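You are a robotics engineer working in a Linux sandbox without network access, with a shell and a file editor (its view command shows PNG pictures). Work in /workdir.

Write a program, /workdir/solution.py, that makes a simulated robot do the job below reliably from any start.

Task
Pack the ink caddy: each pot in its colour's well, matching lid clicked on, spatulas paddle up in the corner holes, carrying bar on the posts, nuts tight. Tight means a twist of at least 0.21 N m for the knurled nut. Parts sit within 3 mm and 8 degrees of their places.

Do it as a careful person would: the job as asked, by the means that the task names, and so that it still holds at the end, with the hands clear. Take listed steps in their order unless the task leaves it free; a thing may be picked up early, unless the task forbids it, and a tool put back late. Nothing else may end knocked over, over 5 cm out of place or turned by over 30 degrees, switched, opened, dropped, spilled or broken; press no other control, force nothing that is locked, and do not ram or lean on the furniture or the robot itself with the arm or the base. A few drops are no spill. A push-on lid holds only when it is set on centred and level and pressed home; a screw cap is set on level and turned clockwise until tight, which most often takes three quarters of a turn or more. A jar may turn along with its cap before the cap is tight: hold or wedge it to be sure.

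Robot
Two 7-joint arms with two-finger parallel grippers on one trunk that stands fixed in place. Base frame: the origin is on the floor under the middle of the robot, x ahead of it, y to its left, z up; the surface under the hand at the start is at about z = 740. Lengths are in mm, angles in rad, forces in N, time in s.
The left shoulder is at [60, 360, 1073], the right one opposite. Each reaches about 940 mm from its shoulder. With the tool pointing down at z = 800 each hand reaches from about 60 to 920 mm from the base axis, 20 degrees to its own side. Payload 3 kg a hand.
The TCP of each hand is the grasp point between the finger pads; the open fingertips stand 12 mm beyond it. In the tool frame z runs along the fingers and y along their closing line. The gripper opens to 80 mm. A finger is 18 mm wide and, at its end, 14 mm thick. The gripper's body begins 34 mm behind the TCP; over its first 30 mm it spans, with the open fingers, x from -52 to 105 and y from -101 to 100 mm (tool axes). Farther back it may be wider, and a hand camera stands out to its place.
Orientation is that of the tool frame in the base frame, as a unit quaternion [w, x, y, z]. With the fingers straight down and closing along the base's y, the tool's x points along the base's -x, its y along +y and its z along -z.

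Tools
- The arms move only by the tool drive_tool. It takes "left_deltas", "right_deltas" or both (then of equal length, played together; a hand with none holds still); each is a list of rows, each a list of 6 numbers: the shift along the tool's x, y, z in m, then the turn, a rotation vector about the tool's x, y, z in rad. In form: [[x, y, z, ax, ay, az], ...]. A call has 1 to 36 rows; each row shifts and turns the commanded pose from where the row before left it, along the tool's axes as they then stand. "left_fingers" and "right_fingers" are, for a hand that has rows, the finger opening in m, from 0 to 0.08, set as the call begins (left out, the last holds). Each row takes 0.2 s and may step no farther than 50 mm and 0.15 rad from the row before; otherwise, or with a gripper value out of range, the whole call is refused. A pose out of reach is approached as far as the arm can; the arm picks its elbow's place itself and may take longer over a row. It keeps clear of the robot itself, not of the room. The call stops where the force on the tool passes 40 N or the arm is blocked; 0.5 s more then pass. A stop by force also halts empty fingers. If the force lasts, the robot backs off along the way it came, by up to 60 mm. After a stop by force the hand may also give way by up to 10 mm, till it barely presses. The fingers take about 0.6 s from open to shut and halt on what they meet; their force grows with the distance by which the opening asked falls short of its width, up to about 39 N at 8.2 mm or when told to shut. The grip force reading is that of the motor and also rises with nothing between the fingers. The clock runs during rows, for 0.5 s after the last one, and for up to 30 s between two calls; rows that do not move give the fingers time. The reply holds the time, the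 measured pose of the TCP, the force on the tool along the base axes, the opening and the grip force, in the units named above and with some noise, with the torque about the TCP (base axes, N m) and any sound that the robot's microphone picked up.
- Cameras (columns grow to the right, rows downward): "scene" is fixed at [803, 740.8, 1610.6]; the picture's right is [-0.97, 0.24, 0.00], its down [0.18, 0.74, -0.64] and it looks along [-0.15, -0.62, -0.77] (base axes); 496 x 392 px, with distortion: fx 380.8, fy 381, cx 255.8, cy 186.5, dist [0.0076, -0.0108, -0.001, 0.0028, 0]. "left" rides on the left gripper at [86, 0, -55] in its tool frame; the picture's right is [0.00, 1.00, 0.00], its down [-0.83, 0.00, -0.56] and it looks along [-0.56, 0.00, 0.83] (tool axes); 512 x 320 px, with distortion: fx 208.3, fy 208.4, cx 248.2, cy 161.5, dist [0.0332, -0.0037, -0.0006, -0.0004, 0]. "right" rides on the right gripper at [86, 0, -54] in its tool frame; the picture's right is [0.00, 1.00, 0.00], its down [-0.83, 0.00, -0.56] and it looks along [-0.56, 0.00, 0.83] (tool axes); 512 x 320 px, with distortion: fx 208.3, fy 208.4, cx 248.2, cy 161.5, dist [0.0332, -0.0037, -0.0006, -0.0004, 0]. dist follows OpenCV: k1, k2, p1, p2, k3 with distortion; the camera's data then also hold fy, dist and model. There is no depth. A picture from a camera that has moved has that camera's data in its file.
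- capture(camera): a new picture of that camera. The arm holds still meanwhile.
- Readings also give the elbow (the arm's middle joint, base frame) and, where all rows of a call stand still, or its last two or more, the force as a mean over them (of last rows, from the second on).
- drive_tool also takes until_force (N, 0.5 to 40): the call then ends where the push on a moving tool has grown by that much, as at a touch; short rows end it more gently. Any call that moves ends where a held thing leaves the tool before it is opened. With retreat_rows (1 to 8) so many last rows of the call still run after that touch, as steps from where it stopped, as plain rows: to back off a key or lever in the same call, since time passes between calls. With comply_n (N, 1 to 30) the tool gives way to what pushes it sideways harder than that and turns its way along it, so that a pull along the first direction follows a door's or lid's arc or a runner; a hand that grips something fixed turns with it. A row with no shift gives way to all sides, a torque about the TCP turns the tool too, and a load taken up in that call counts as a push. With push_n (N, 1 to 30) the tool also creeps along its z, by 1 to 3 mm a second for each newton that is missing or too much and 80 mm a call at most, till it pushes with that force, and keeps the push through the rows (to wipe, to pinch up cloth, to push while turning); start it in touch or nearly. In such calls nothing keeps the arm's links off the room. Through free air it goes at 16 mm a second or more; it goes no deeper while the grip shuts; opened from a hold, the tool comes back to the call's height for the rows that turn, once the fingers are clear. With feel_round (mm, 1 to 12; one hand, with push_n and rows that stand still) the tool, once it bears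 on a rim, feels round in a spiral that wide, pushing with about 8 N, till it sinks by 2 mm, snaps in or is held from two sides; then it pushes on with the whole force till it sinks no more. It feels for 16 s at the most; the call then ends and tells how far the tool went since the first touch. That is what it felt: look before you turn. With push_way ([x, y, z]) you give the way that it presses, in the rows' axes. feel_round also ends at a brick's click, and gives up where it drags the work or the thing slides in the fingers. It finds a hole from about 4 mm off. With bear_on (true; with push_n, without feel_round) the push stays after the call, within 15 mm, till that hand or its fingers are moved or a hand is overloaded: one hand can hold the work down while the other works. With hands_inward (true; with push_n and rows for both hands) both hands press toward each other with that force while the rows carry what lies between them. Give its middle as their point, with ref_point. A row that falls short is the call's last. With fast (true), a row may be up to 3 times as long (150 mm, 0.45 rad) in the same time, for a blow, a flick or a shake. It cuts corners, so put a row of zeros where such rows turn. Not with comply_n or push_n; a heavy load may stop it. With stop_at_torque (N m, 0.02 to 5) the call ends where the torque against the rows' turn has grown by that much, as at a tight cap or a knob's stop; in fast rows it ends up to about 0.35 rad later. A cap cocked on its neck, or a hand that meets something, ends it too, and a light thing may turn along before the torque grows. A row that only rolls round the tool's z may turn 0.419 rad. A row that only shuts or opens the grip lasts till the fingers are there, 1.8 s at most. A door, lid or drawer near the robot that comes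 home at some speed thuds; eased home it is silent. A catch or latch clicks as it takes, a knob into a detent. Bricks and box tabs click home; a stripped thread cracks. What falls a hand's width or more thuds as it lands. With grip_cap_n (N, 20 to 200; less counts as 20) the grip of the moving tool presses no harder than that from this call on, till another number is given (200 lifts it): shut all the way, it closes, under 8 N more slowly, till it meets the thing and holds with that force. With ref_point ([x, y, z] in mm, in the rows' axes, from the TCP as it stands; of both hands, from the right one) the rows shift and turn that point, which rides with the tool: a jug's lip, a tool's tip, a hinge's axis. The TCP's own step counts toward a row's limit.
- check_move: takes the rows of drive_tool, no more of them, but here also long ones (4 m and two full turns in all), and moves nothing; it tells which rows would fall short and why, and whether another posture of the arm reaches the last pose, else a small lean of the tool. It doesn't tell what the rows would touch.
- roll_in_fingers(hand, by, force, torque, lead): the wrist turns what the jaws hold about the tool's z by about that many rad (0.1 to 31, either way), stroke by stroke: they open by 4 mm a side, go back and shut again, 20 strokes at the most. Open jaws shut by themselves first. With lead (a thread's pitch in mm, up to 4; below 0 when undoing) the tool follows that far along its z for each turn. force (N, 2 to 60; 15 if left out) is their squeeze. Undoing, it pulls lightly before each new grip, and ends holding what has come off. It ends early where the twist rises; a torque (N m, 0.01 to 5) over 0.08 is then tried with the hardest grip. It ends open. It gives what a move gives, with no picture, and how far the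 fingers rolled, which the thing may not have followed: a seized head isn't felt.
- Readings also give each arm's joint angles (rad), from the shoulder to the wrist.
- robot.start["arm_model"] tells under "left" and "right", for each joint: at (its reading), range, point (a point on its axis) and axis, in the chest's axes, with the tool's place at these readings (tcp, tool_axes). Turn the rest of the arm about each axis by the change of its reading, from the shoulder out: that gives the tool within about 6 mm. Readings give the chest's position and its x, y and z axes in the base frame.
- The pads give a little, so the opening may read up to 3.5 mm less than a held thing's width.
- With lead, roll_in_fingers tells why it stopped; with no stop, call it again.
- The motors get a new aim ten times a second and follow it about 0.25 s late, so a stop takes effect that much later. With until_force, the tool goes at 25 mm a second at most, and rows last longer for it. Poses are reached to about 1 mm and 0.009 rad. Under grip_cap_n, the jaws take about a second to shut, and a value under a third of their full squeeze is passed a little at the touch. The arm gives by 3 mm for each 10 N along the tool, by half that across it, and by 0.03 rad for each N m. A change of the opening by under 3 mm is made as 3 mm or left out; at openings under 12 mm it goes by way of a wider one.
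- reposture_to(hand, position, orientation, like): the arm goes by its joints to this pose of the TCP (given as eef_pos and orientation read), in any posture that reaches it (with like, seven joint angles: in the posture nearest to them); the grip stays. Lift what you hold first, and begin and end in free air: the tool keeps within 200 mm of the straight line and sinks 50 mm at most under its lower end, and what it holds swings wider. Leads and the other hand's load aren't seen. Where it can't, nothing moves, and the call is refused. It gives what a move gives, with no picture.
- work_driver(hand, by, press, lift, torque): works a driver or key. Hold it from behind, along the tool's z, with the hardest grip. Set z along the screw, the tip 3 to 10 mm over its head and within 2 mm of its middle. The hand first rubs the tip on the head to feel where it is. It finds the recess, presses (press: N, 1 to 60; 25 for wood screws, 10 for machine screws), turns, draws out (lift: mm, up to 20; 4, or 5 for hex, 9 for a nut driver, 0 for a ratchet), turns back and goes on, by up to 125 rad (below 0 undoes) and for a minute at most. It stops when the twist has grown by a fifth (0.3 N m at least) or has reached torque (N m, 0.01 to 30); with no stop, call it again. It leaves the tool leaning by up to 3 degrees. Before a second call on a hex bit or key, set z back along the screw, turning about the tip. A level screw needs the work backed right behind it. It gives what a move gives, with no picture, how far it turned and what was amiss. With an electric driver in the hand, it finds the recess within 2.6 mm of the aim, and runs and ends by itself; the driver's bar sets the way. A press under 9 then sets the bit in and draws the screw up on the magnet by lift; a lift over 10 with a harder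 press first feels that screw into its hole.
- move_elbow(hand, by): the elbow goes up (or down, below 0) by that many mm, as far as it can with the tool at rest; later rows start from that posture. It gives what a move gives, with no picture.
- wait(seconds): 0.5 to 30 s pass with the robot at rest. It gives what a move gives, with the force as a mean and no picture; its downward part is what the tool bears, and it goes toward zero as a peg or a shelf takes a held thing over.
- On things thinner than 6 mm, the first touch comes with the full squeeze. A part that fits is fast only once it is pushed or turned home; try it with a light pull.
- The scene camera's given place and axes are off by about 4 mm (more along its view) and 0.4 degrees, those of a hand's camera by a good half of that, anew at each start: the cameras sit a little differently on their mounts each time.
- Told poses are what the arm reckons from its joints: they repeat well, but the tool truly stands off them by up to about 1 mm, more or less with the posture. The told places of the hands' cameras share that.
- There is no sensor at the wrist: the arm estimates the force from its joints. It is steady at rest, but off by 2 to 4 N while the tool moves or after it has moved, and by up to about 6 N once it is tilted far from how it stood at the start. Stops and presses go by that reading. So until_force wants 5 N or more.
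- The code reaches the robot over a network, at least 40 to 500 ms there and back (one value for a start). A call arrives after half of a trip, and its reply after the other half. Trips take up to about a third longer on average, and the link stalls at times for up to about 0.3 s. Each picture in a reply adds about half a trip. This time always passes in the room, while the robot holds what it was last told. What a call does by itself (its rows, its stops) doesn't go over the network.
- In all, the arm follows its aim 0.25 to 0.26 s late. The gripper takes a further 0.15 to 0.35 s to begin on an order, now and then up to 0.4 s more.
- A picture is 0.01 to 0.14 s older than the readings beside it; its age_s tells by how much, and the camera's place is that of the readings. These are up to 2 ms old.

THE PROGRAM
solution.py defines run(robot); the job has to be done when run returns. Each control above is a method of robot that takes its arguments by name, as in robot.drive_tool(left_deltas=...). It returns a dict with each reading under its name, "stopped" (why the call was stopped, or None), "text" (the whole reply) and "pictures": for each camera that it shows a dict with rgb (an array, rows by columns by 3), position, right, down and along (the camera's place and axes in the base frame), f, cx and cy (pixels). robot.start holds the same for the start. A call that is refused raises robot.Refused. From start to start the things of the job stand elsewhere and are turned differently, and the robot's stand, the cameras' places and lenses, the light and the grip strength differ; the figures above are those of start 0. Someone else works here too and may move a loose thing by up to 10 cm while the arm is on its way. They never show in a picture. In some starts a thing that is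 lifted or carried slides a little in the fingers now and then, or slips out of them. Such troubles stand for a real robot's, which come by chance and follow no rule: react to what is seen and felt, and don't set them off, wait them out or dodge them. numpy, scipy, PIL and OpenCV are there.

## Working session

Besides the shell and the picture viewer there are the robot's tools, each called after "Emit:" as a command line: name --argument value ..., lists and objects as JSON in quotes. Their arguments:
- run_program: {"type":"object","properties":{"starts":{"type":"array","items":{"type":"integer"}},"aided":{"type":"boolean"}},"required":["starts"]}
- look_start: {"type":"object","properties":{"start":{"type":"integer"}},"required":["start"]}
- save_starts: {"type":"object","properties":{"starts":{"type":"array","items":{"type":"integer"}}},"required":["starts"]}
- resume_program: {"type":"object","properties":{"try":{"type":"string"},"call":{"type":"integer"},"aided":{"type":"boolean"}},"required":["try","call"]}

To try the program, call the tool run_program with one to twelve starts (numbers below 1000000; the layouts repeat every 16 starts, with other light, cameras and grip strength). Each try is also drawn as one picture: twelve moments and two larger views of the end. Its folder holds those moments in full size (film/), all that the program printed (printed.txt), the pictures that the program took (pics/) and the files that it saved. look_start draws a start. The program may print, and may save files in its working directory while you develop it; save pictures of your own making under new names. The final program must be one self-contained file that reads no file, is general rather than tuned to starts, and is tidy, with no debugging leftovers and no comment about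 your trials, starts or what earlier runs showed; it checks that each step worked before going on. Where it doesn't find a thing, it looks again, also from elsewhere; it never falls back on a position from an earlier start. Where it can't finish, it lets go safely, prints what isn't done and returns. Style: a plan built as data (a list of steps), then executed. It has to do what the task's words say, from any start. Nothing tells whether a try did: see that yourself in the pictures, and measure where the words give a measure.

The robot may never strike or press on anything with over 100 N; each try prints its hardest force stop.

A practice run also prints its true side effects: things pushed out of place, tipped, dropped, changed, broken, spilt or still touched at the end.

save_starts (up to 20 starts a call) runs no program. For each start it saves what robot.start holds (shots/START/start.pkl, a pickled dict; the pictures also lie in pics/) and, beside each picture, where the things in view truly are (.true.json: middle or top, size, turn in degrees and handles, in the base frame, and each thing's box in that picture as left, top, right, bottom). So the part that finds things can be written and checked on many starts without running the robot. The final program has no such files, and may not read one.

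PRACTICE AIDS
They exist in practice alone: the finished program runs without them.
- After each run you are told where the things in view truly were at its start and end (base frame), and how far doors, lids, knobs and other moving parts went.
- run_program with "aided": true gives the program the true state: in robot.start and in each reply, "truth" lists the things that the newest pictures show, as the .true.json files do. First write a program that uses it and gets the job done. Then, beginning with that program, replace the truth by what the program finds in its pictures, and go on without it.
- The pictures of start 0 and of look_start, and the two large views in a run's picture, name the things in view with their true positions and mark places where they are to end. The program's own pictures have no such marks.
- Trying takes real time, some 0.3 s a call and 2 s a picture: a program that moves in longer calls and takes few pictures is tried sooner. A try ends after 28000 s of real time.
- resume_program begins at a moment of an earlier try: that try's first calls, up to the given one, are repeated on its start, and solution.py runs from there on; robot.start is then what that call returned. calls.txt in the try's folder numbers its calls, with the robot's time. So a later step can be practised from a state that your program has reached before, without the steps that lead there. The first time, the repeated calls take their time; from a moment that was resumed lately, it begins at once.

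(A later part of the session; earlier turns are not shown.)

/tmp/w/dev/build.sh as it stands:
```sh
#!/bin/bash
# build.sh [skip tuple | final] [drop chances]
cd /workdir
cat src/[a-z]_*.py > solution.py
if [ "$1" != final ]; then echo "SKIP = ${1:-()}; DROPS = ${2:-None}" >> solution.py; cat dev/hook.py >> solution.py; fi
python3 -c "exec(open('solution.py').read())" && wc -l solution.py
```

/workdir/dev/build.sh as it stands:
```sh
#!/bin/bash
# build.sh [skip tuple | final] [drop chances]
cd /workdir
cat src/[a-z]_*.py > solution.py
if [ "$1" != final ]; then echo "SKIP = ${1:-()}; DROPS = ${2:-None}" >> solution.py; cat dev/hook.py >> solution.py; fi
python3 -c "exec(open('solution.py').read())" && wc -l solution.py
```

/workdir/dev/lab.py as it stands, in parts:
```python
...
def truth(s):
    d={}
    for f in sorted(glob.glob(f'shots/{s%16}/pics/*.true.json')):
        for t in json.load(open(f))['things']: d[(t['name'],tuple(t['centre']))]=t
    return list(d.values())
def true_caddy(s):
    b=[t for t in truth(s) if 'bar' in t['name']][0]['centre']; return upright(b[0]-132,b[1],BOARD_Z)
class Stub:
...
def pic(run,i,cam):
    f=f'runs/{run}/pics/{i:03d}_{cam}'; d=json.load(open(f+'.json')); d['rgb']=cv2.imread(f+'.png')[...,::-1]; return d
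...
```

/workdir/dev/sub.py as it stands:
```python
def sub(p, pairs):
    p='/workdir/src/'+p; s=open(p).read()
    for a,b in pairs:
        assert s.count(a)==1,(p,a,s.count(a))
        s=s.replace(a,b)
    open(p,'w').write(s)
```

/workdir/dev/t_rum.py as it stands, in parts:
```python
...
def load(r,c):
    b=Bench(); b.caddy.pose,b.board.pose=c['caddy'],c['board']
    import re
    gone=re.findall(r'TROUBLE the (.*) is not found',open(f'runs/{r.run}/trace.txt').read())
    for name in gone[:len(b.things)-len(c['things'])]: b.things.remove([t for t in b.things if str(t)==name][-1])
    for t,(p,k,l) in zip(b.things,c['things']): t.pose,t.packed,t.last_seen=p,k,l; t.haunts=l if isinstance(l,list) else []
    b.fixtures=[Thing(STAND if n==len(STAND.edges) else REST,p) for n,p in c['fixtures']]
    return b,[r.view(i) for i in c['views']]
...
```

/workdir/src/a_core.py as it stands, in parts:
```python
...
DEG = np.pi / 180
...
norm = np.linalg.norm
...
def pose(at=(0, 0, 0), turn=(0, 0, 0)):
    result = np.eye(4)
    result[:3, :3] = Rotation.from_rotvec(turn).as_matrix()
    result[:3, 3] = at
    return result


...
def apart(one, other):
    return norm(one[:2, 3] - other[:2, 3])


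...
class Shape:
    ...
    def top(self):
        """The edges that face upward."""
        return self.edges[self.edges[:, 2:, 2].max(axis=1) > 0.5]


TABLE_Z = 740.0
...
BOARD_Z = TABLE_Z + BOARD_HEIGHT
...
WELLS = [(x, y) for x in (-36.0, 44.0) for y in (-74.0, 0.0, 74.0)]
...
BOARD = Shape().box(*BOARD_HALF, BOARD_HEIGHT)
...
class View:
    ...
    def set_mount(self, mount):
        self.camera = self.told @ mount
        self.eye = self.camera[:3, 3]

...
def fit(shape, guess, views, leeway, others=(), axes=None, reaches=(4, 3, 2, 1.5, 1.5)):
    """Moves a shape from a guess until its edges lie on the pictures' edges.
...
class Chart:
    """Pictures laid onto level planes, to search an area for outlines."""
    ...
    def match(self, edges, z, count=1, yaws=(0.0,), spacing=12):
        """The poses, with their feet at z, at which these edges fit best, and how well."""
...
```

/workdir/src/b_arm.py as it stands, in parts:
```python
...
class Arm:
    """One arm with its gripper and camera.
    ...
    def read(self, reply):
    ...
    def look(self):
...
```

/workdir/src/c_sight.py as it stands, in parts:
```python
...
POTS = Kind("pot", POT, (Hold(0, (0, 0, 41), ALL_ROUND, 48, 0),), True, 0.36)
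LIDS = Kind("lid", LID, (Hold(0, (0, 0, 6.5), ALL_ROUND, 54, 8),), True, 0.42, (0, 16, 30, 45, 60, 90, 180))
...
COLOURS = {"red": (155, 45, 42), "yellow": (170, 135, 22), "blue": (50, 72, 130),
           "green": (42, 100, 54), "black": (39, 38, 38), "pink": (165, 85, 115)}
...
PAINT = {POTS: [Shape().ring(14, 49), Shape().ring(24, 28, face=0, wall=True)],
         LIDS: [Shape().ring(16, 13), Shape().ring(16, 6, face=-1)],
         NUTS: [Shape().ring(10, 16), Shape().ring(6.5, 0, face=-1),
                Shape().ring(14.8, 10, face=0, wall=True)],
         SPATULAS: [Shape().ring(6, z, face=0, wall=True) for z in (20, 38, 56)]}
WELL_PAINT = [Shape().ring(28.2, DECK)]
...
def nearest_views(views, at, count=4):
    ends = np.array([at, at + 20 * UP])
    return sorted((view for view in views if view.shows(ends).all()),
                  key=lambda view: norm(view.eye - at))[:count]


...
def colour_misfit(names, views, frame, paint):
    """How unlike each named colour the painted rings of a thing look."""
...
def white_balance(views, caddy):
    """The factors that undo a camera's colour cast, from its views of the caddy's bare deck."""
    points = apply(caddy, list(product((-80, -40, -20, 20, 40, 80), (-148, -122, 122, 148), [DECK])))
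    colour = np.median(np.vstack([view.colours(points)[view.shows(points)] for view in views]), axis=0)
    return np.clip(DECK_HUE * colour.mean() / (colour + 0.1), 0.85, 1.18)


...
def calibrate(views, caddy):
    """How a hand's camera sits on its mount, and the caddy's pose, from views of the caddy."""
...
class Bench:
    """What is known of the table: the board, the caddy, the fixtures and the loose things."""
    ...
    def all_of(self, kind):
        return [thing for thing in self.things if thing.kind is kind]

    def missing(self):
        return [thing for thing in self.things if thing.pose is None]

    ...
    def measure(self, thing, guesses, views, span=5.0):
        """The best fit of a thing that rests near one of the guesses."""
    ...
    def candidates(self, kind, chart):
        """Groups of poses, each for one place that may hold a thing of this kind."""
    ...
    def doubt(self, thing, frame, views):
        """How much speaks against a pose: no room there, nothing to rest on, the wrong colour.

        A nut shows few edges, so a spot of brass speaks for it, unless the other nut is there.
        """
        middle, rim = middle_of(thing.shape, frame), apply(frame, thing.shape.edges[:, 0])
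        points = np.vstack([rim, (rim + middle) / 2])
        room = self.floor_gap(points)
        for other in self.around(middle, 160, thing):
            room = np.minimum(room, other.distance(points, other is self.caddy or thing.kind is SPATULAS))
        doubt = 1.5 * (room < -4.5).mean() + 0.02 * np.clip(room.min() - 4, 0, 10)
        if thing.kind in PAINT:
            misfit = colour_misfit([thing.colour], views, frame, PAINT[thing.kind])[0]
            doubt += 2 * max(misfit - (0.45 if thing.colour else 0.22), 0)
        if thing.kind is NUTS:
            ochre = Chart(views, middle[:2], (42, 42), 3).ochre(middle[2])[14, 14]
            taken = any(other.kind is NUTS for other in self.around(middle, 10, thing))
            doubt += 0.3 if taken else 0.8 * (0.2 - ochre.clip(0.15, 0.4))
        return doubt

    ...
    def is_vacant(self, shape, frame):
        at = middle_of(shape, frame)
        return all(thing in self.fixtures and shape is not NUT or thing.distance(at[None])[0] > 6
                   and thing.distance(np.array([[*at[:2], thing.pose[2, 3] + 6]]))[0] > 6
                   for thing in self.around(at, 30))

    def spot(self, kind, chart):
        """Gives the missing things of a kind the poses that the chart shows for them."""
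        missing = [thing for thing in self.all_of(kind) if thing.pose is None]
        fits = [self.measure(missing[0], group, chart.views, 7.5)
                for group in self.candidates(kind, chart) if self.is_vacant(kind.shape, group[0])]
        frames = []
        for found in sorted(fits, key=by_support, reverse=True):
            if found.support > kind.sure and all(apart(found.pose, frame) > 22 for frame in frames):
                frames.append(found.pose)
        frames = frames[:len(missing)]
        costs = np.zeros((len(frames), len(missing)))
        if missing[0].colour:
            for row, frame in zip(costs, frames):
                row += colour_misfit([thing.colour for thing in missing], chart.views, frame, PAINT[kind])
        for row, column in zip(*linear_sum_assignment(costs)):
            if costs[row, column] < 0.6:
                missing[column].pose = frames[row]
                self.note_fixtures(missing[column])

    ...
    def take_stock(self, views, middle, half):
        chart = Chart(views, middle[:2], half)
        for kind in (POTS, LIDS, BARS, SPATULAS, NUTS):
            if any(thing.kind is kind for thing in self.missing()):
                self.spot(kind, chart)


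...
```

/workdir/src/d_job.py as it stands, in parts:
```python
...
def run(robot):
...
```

```bash
cd /workdir && cat > dev/t_reg.py <<'EOF'
import os; os.environ['OMP_NUM_THREADS']='1'; os.environ['OPENBLAS_NUM_THREADS']='1'
exec(open('dev/lab.py').read()); cv2.setNumThreads(1)
res=pickle.load(open('dev/cal.pkl','rb'))
def one(run):
    s=int(run.split('start')[1]); st=Stub(pickle.load(open(f'shots/{s%16}/start.pkl','rb'))); views=[]; b=Bench(); b.caddy.pose=true_caddy(s); out={'run':run}
    for h,o in res[run].items():
        a=Arm(st,h); vs=[]
        def get(i): st.next={'pictures':{h:pic(run,i,h)}}; return a.look()
        vs=[get(i) for i in o['ids'][:4]]
        try: a.mount,b.caddy.pose=calibrate(vs,b.caddy.pose)
        except Trouble as e: out['err']=str(e); return out
        a.balance=white_balance(vs,b.caddy.pose); out[h]=a.balance
        for v in vs: v.set_mount(a.mount); v.balance=a.balance
        views+=vs+[get(i) for i in o['ids'][4:]]
    middle=b.caddy.pose[:3,3]
    guess=Chart(views,middle[:2],(450,650),3).match(BOARD.top(),TABLE_Z,yaws=np.arange(-30,31)*DEG)[0][0]
    board=fit(BOARD,guess,views,(5,5,0,0,0,0.02),reaches=(6,4,2,2)); b.board.pose=board.pose; out['board']=board.support
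    m=np.array([colour_misfit(COLOURS,views,b.caddy.pose@pose((*w,0)),WELL_PAINT) for w in WELLS]); r,c=linear_sum_assignment(m)
    out['wells']=[list(COLOURS)[i] for i in c]
    out['wellmargin']=min(m[i,c[j]]+m[j,c[i]]-m[i,c[i]]-m[j,c[j]] for i in range(6) for j in range(i))
    b.take_stock(views,middle-(50,0,0),(320,560)); tr=truth(s); things=[]
    for t in b.things:
        if t.pose is None: things.append((str(t),None,None,None)); continue
        key={'pot':'ink pot','lid':' lid','nut':'nut','spatula':'spatula','carrying bar':'bar'}[t.kind.name]
        ds=[norm(t.pose[:2,3]-q['centre'][:2]) for q in tr if key in q['name'] and (t.colour or '') in q['name']]
        sup=b.measure(t,[t.pose],views).support
        col=colour_misfit([t.colour],views,t.pose,PAINT[t.kind])[0] if t.kind in PAINT else 0
        things.append((str(t),min(ds) if ds else -1,sup,col,t.pose[:3,3]))
    out['things']=things
    return out
if __name__=='__main__':
    from multiprocessing import Pool
    runs=[r for r,d in res.items() if len(d)==2 and all(len(o['ids'])==7 for o in d.values())][::-1]; outs=[]
    with Pool(2) as p:
        for o in p.imap(one,runs):
            outs.append(o); pickle.dump(outs,open('dev/reg.pkl','wb'))
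            print(o['run'],o.get('err',''),round(o.get('board',0),2),round(o.get('wellmargin',0),2),[(t[0],t[1] and round(t[1],1)) for t in o.get('things',[]) if t[1] is None or t[1]>3],flush=True)
EOF
timeout 560 python3 dev/t_reg.py > /tmp/reg.txt 2>&1; cat /tmp/reg.txt
```

```text
025_start214  0.5 0.66 []
025_start213  0.45 0.6 [('red pot', None)]
025_start212  0.52 0.66 []
025_start211  0.44 0.68 [('red lid', np.float64(3.9)), ('yellow lid', np.float64(3.9)), ('blue lid', np.float64(3.4)), ('spatula', np.float64(3.2))]
025_start210  0.49 0.66 []
025_start209  0.53 0.68 []
025_start207  0.46 0.66 []
025_start206  0.47 0.67 []
025_start205  0.39 0.66 []
025_start204  0.49 0.65 []
025_start203  0.53 0.63 [('black lid', None)]
023_start202  0.5 0.66 [('nut', None)]
023_start201  0.44 0.67 []
023_start200  0.42 0.66 []
023_start199  0.39 0.65 []
023_start198  0.49 0.67 []
023_start197  0.45 0.68 []
023_start196  0.54 0.64 []
023_start195  0.47 0.67 [('red lid', np.float64(3.3)), ('black lid', None)]
023_start194  0.53 0.68 []
023_start193  0.46 0.67 []
023_start192  0.55 0.63 []
023_start191  0.5 0.6 []
021_start190  0.48 0.61 []
021_start189  0.46 0.67 []
021_start188  0.43 0.66 [('blue lid', np.float64(3.3)), ('spatula', np.float64(3.1))]
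021_start187  0.52 0.67 [('black lid', None)]
021_start186  0.43 0.67 [('black lid', None), ('nut', None)]
021_start185  0.42 0.64 []
021_start184  0.49 0.66 []
021_start183  0.48 0.68 []
021_start182  0.48 0.66 []
021_start181  0.47 0.67 []
021_start180  0.46 0.65 []
021_start179  0.43 0.65 []
020_start178  0.46 0.63 []
020_start177  0.43 0.68 []
020_start176  0.5 0.65 []
020_start175  0.5 0.67 []
020_start174  0.53 0.67 []
020_start173  0.44 0.67 []
020_start172  0.47 0.68 []
020_start171  0.5 0.67 []
020_start170  0.51 0.64 []
020_start169  0.46 0.67 []
020_start168  0.46 0.69 [('blue pot', np.float64(3.3))]
020_start167  0.43 0.69 [('red pot', np.float64(3.0)), ('yellow pot', np.float64(3.2))]
019_start166  0.49 0.67 []
019_start165  0.43 0.66 []
019_start164  0.47 0.68 [('yellow pot', None)]
019_start163  0.49 0.69 []
019_start162  0.49 0.68 []
019_start161  0.44 0.65 [('black lid', None)]
019_start160  0.5 0.5 []
019_start159  0.42 0.64 [('pink pot', None)]
019_start158  0.41 0.65 [('black lid', None)]
019_start157  0.49 0.67 []
019_start156  0.5 0.68 []
019_start155  0.52 0.68 [('black lid', None), ('nut', None)]
016_start154  0.54 0.67 []
016_start153  0.47 0.65 []
016_start152  0.47 0.65 []
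```

```bash
cd /workdir && cat > dev/t_reg2.py <<'EOF'
exec(open('dev/t_reg.py').read().replace("__name__=='__main__'","False"))
outs=pickle.load(open('dev/reg.pkl','rb'))
import collections
d=collections.defaultdict(list)
for o in outs:
    for t in o['things']:
        if t[1] is not None: d[t[0]].append((t[2],t[3]))
for k,v in d.items():
    v=np.array(v); print(k.ljust(14),len(v),'support',np.percentile(v[:,0],[0,5,50]),'colour',np.percentile(v[:,1],[50,95,100]))
print(np.percentile([o['board'] for o in outs],[0,5,50]), np.percentile([o[h] for o in outs for h in('left','right')],[0,5,50,95,100],axis=0))
_ts=Bench.take_stock
def ts(b,views,middle,half):
    _ts(b,views,middle,half); ch=Chart(views,middle[:2],half)
    for t in b.missing():
        key={'pot':'ink pot','lid':' lid','nut':'nut','spatula':'spatula','carrying bar':'bar'}[t.kind.name]
        for q in truth(S):
            if key in q['name'] and (t.colour or '') in q['name']:
                f=pose((*q['centre'][:2],BOARD_Z)); m=b.measure(t,[f],views)
                c=[(round(float(sc),2),round(apart(fr,f),1),i) for i,(fr,sc) in enumerate(ch.match(t.shape.top(),BOARD_Z,40)) if apart(fr,f)<12]
                print('  ',t,q['centre'],'support',round(m.support,2),m.count,'off',round(apart(m.pose,f),1),'cand',c,'col',colour_misfit([t.colour],views,m.pose,PAINT[t.kind]),'views',len(nearest_views(views,f[:3,3],9)))
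Bench.take_stock=ts
for o in outs:
    if any(t[1] is None for t in o['things']):
        S=int(o['run'].split('start')[1]); print(o['run'],S%16); one(o['run'])
EOF
timeout 560 python3 dev/t_reg2.py
```

```text
red pot        61 support [0.43 0.48 0.65] colour [0.02 0.04 0.11]
yellow pot     61 support [0.39 0.43 0.56] colour [0.03 0.07 0.08]
blue pot       62 support [0.42 0.46 0.6 ] colour [0.05 0.12 0.21]
green pot      62 support [0.42 0.46 0.59] colour [0.09 0.24 0.35]
black pot      62 support [0.45 0.48 0.62] colour [0.16 0.24 0.36]
pink pot       61 support [0.32 0.39 0.5 ] colour [0.09 0.22 0.42]
red lid        62 support [0.49 0.56 0.65] colour [0.03 0.14 0.19]
yellow lid     62 support [0.52 0.58 0.66] colour [0.01 0.04 0.08]
blue lid       62 support [0.51 0.61 0.68] colour [0.03 0.1  0.12]
green lid      62 support [0.43 0.47 0.59] colour [0.03 0.07 0.09]
black lid      55 support [0.42 0.43 0.52] colour [0.11 0.23 0.26]
pink lid       62 support [0.47 0.57 0.66] colour [0.04 0.09 0.14]
carrying bar   62 support [0.49 0.53 0.64] colour [0. 0. 0.]
nut            121 support [0.38 0.45 0.64] colour [0.07 0.13 0.25]
spatula        248 support [0.3  0.35 0.49] colour [0.13 0.37 0.63]
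[0.39 0.42 0.47] [[0.93 0.96 0.89]
 [0.96 0.97 0.94]
 [1.   0.99 1.  ]
 [1.05 1.02 1.08]
 [1.1  1.03 1.14]]
025_start213 5
   red pot [712.0, 439.0, 777.0] support 0.36 596 off 1.4 cand [(0.72, np.float64(0.9), 3)] col [0.04] views 7
025_start203 11
   black lid [661.0, -213.0, 758.0] support 0.41 257 off 1.7 cand [(0.69, np.float64(0.8), 8)] col [0.08] views 6
023_start202 10
023_start195 3
   black lid [604.0, -217.0, 758.0] support 0.4 250 off 1.8 cand [(0.73, np.float64(1.2), 8)] col [0.14] views 6
021_start187 11
   black lid [661.0, -213.0, 758.0] support 0.4 257 off 1.7 cand [(0.71, np.float64(1.3), 8)] col [0.2] views 6
021_start186 10
   black lid [721.0, -153.0, 758.0] support 0.38 266 off 2.9 cand [(0.65, np.float64(3.2), 9)] col [0.15] views 6
019_start164 4
   yellow pot [631.0, 335.0, 777.0] support 0.35 609 off 0.1 cand [(0.52, np.float64(3.6), 5)] col [0.06] views 7
019_start161 1
   black lid [671.0, -203.0, 758.0] support 0.39 268 off 0.8 cand [(0.69, np.float64(1.0), 8)] col [0.07] views 6
019_start159 15
   pink pot [531.0, 370.0, 777.0] support 0.35 574 off 0.5 cand [(0.6, np.float64(3.2), 5)] col [0.07] views 6
019_start158 14
   black lid [671.0, -153.0, 758.0] support 0.4 267 off 1.7 cand [(0.66, np.float64(1.7), 8)] col [0.09] views 6
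019_start155 11
   black lid [661.0, -213.0, 758.0] support 0.4 257 off 0.9 cand [(0.69, np.float64(1.0), 8)] col [0.13] views 6
```

```bash
cd /workdir && cat > dev/t_reg3.py <<'EOF'
exec(open('dev/t_reg.py').read().replace("__name__=='__main__'","False"))
outs=pickle.load(open('dev/reg.pkl','rb'))
_spot=Bench.spot; LOG=[]
def spot(b,kind,chart):
    if kind in (POTS,LIDS):
        missing=[t for t in b.all_of(kind) if t.pose is None]
        fits=[b.measure(missing[0],g,chart.views,7.5) for g in b.candidates(kind,chart) if b.is_vacant(kind.shape,g[0])]
        fr=[]
        for f in sorted(fits,key=by_support,reverse=True):
            if all(apart(f.pose,g.pose)>22 for g in fr): fr.append(f)
        LOG.append((kind.name,[round(float(f.support),2) for f in fr[4:9]],[round(float(colour_misfit(COLOURS,chart.views,f.pose,PAINT[kind]).min()),2) for f in fr[6:7]]))
        _spot(b,kind,chart)
Bench.spot=spot
def go(run):
    LOG.clear(); one(run); return run,list(LOG)
from multiprocessing import Pool
runs=[o['run'] for o in outs if any(t[1] is None for t in o['things'])]; runs+=[o['run'] for o in outs if o['run'] not in runs][:26]
with Pool(2) as p:
    for r in p.imap(go,runs): print(*r,flush=True)
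EOF
timeout 560 python3 dev/t_reg3.py
```

```text
025_start213 [('pot', [0.43, 0.36], []), ('lid', [0.58, 0.45], [])]
025_start203 [('pot', [0.59, 0.49], []), ('lid', [0.54, 0.41], [])]
023_start202 [('pot', [0.63, 0.45], []), ('lid', [0.55, 0.52], [])]
023_start195 [('pot', [0.52, 0.49], []), ('lid', [0.55, 0.4], [])]
021_start187 [('pot', [0.58, 0.49], []), ('lid', [0.52, 0.39], [])]
021_start186 [('pot', [0.62, 0.44], []), ('lid', [0.43, 0.38], [])]
019_start164 [('pot', [0.41, 0.35], []), ('lid', [0.52, 0.51], [])]
019_start161 [('pot', [0.5, 0.41], []), ('lid', [0.45, 0.39], [])]
019_start159 [('pot', [0.44, 0.34], []), ('lid', [0.55, 0.47], [])]
019_start158 [('pot', [0.56, 0.44], []), ('lid', [0.47, 0.4], [])]
019_start155 [('pot', [0.46, 0.39], []), ('lid', [0.47, 0.4], [])]
025_start214 [('pot', [0.5, 0.44], []), ('lid', [0.62, 0.47], [])]
025_start212 [('pot', [0.52, 0.48], []), ('lid', [0.61, 0.6], [])]
025_start211 [('pot', [0.51, 0.49], []), ('lid', [0.47, 0.46], [])]
025_start210 [('pot', [0.55, 0.5], []), ('lid', [0.65, 0.63], [])]
025_start209 [('pot', [0.59, 0.52], []), ('lid', [0.59, 0.48], [])]
025_start207 [('pot', [0.55, 0.45], []), ('lid', [0.53, 0.47], [])]
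025_start206 [('pot', [0.51, 0.39], []), ('lid', [0.54, 0.43], [])]
025_start205 [('pot', [0.44, 0.4], []), ('lid', [0.64, 0.51], [])]
025_start204 [('pot', [0.55, 0.43], []), ('lid', [0.62, 0.51], [])]
023_start201 [('pot', [0.56, 0.51], []), ('lid', [0.59, 0.58], [])]
023_start200 [('pot', [0.43, 0.36], []), ('lid', [0.53, 0.43], [])]
023_start199 [('pot', [0.55, 0.5], []), ('lid', [0.59, 0.51], [])]
023_start198 [('pot', [0.58, 0.55], []), ('lid', [0.63, 0.54], [])]
023_start197 [('pot', [0.45, 0.43], []), ('lid', [0.53, 0.42], [])]
023_start196 [('pot', [0.51, 0.49], []), ('lid', [0.53, 0.52], [])]
023_start194 [('pot', [0.59, 0.58], []), ('lid', [0.64, 0.62], [])]
023_start193 [('pot', [0.47, 0.4], []), ('lid', [0.59, 0.45], [])]
023_start192 [('pot', [0.54, 0.43], []), ('lid', [0.6, 0.55], [])]
023_start191 [('pot', [0.56, 0.47], []), ('lid', [0.49, 0.46], [])]
021_start190 [('pot', [0.59, 0.47], []), ('lid', [0.61, 0.47], [])]
021_start189 [('pot', [0.49, 0.46], []), ('lid', [0.67, 0.54], [])]
021_start188 [('pot', [0.4, 0.37], []), ('lid', [0.55, 0.5], [])]
021_start185 [('pot', [0.48, 0.48], []), ('lid', [0.56, 0.52], [])]
021_start184 [('pot', [0.45, 0.42], []), ('lid', [0.64, 0.61], [])]
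021_start183 [('pot', [0.56, 0.53], []), ('lid', [0.59, 0.57], [])]
021_start182 [('pot', [0.56, 0.49], []), ('lid', [0.57, 0.44], [])]
```

```bash
cd /workdir && cat > /tmp/e2.py <<'EOF'
exec(open('/workdir/dev/sub.py').read())
sub('c_sight.py',[
('''        """Gives the missing things of a kind the poses that the chart shows for them."""
''','''        """Gives the missing things of a kind the poses that the chart shows for them.

        A fainter fit will do for a thing that has to show its colour as well.
        """
'''),
('''        frames = []
        for found in sorted(fits, key=by_support, reverse=True):
            if found.support > kind.sure and all(''','''        frames, least = [], kind.sure * (0.75 if missing[0].colour else 1)
        for found in sorted(fits, key=by_support, reverse=True):
            if found.support > least and all('''),
('''        A nut shows few edges, so a spot of brass speaks for it, unless the other nut is there.
''','''        Only a thing that has been handled is likely to lie on top of others. A nut shows few
        edges, so a spot of brass speaks for it, unless the other nut is there.
'''),
('''        if thing.kind in PAINT:
            misfit''','''        if not thing.haunts and rim[:, 2].min() > BOARD_Z + 15:
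            doubt += 0.2
        if thing.kind in PAINT:
            misfit'''),
])
EOF
python3 /tmp/e2.py; dev/build.sh final; awk 'length>110' solution.py
cat > dev/t_reg4.py <<'EOF'
exec(open('dev/t_reg.py').read().replace("__name__=='__main__'","False"))
outs=pickle.load(open('dev/reg.pkl','rb')); done=[o['run'] for o in outs]
runs=[o['run'] for o in outs if any(t[1] is None for t in o['things'])]+[r for r,d in res.items() if len(d)==2 and all(len(o['ids'])==7 for o in d.values()) and r not in done][::-1]
from multiprocessing import Pool
with Pool(2) as p:
    for o in p.imap(one,runs):
        print(o['run'],o.get('err',''),round(o.get('board',0),2),round(o.get('wellmargin',0),2),[(t[0],t[1] and round(float(t[1]),1)) for t in o.get('things',[]) if t[1] is None or t[1]>4],flush=True)
EOF
timeout 570 python3 dev/t_reg4.py
```

```text
1862 solution.py
025_start213  0.45 0.6 []
025_start203  0.53 0.63 []
023_start202  0.5 0.66 [('nut', None)]
023_start195  0.47 0.67 []
021_start187  0.52 0.67 []
021_start186  0.43 0.67 [('nut', None)]
019_start164  0.47 0.68 []
019_start161  0.44 0.65 []
019_start159  0.42 0.64 []
019_start158  0.41 0.65 []
019_start155  0.52 0.68 [('nut', None)]
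016_start151  0.48 0.67 []
016_start150  0.43 0.69 []
016_start149  0.47 0.67 []
016_start148  0.46 0.63 []
016_start147  0.47 0.66 []
016_start146  0.5 0.67 []
016_start145  0.47 0.65 []
016_start144  0.47 0.66 []
016_start143  0.47 0.61 []
015_start142  0.43 0.69 []
015_start141  0.48 0.67 []
015_start140  0.5 0.7 []
015_start139  0.47 0.62 []
015_start138  0.47 0.66 [('nut', None)]
015_start137  0.41 0.66 []
015_start136  0.4 0.66 []
015_start135  0.43 0.68 []
015_start134  0.42 0.67 []
015_start133  0.5 0.66 []
015_start132  0.44 0.66 []
015_start131  0.43 0.68 [('spatula', None)]
014_start130  0.54 0.63 []
014_start129  0.54 0.68 []
014_start128  0.57 0.67 []
014_start127  0.4 0.5 []
014_start126  0.44 0.67 []
014_start125  0.49 0.66 []
014_start124  0.45 0.68 []
014_start123  0.49 0.66 [('black lid', None), ('spatula', None), ('spatula', None)]
014_start122  0.42 0.63 [('blue pot', 4.3), ('carrying bar', 4.0)]
014_start121  0.47 0.66 []
012_start120  0.43 0.66 []
012_start119  0.43 0.7 []
012_start118  0.5 0.62 []
012_start117  0.44 0.64 []
012_start116  0.47 0.68 []
012_start115  0.52 0.63 []
012_start114  0.52 0.66 []
012_start113  0.49 0.64 []
012_start112  0.54 0.65 []
012_start111  0.5 0.66 []
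011_start2  0.49 0.66 []
011_start110  0.47 0.64 []
011_start109  0.42 0.67 []
011_start108  0.51 0.7 []
011_start107  0.49 0.68 []
011_start106  0.5 0.62 []
011_start105  0.43 0.68 []
011_start104  0.44 0.66 []
011_start103  0.45 0.69 []
011_start102  0.46 0.68 []
011_start101  0.51 0.68 []
011_start100  0.49 0.67 []
```

```bash
cd /workdir && rm -rf src_026 && cp -r src src_026 && dev/build.sh final && tail -5 solution.py
```

```text
1862 solution.py
        with suppress(robot.Refused):
            packer.recover()
        undone = [str(thing) for thing in packer.bench.things if not thing.packed]
        print(f"Not done, because {trouble}. Still to be packed: {', '.join(undone) or 'nothing'}.")
    packer.arm.rise(TRAVEL_Z + 80)
```

Emit:
run_program --starts '[208,211]'

```text
start 208: the program ran to its end; ended at 1372 s after 470 calls; force stops 0; side effects: none; picture: runs/026_start208/film.png
truly, at the start (base frame, mm): red ink pot middle [811.0, 335.0, 777.0], turned -90.0 degrees; yellow ink pot middle [631.0, 335.0, 777.0], turned -90.0 degrees; blue ink pot middle [756.0, 405.0, 777.0], turned -40.0 degrees; green ink pot middle [874.0, 408.0, 777.0], turned -54.0 degrees; black ink pot middle [721.0, 335.0, 777.0], turned -90.0 degrees; pink ink pot middle [616.0, 424.0, 777.0], turned -11.0 degrees; pot spatula middle [666.0, 505.0, 810.0], turned -90.0 degrees; pot spatula middle [741.0, 505.0, 810.0], turned -90.0 degrees; pot spatula middle [666.0, -290.0, 810.0], turned -90.0 degrees; pot spatula middle [741.0, -290.0, 810.0], turned -90.0 degrees; carrying bar middle [883.0, 110.0, 765.0], turned -90.0 degrees; red lid middle [631.0, -203.0, 758.0], turned -90.0 degrees; yellow lid middle [866.0, -203.0, 758.0], turned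 85.0 degrees; blue lid middle [594.0, -125.0, 758.0], turned -149.0 degrees; green lid middle [721.0, -115.0, 758.0], turned -90.0 degrees; black lid middle [721.0, -203.0, 758.0], turned -90.0 degrees
truly, at the end (base frame, mm): red ink pot middle [796.0, 184.0, 783.0], turned -170.0 degrees; yellow ink pot middle [794.0, 111.0, 783.0], turned -120.0 degrees; blue ink pot middle [794.0, 36.0, 783.0], turned -50.0 degrees; green ink pot middle [716.0, 184.0, 783.0], turned 26.0 degrees; black ink pot middle [715.0, 110.0, 783.0], turned -110.0 degrees; pink ink pot middle [715.0, 37.0, 783.0], turned -31.0 degrees; pot spatula middle [689.0, 246.0, 816.0], turned -90.0 degrees; pot spatula middle [814.0, 246.0, 816.0], turned -89.0 degrees; pot spatula middle [689.0, -26.0, 816.0], turned -90.0 degrees; pot spatula middle [813.0, -26.0, 816.0], turned -92.0 degrees; carrying bar middle [751.0, 111.0, 849.0], turned -90.0 degrees; red lid middle [796.0, 184.0, 806.0], turned -10.0 degrees; yellow lid middle [794.0, 111.0, 806.0], turned 144.0 degrees; blue lid middle [794.0, 36.0, 806.0], turned -169.0 degrees; green lid middle [716.0, 184.0, 806.0], turned -100.0 degrees; black lid middle [715.0, 110.0, 806.0], turned 10.0 degrees
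The caddy is packed.

start 211: the program ran to its end; ended at 1110 s after 410 calls; force stops 0; side effects: none; picture: runs/026_start211/film.png
truly, at the start (base frame, mm): red ink pot middle [711.0, 335.0, 777.0], turned -90.0 degrees; yellow ink pot middle [506.0, 244.0, 777.0], turned -166.0 degrees; blue ink pot middle [543.0, 311.0, 777.0], turned -89.0 degrees; green ink pot middle [730.0, 434.0, 777.0], turned 56.0 degrees; black ink pot middle [621.0, 335.0, 777.0], turned -90.0 degrees; pink ink pot middle [556.0, 405.0, 777.0], turned 14.0 degrees; pot spatula middle [566.0, 505.0, 810.0], turned -90.0 degrees; pot spatula middle [641.0, 505.0, 810.0], turned -90.0 degrees; pot spatula middle [566.0, -290.0, 810.0], turned -90.0 degrees; pot spatula middle [641.0, -290.0, 810.0], turned -90.0 degrees; carrying bar middle [783.0, 110.0, 765.0], turned -90.0 degrees; red lid middle [501.0, -210.0, 758.0], turned -122.0 degrees; yellow lid middle [706.0, -187.0, 758.0], turned 6.0 degrees; blue lid middle [484.0, -110.0, 758.0], turned 175.0 degrees; green lid middle [621.0, -115.0, 758.0], turned -90.0 degrees; black lid middle [604.0, -217.0, 758.0], turned -123.0 degrees
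truly, at the end (base frame, mm): red ink pot middle [695.0, 185.0, 783.0], turned -109.0 degrees; yellow ink pot middle [695.0, 111.0, 783.0], turned -177.0 degrees; blue ink pot middle [696.0, 37.0, 783.0], turned -110.0 degrees; green ink pot middle [615.0, 185.0, 783.0], turned 45.0 degrees; black ink pot middle [615.0, 112.0, 783.0], turned -110.0 degrees; pink ink pot middle [616.0, 37.0, 783.0], turned -36.0 degrees; pot spatula middle [589.0, 246.0, 816.0], turned -90.0 degrees; pot spatula middle [712.0, 246.0, 816.0], turned -90.0 degrees; pot spatula middle [588.0, -25.0, 816.0], turned -86.0 degrees; pot spatula middle [713.0, -26.0, 816.0], turned -90.0 degrees; carrying bar middle [652.0, 110.0, 849.0], turned -90.0 degrees; red lid middle [695.0, 185.0, 806.0], turned -102.0 degrees; yellow lid middle [695.0, 111.0, 806.0], turned 23.0 degrees; blue lid middle [696.0, 37.0, 806.0], turned 175.0 degrees; green lid middle [615.0, 185.0, 806.0], turned -40.0 degrees; black lid middle [615.0, 112.0, 806.0], turned -84.0 degrees
The caddy is packed.
```

```bash
cd /workdir && cat src/[a-z]_*.py | cmp - solution.py && echo "solution.py is the clean build"
```

```text
solution.py is the clean build
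```

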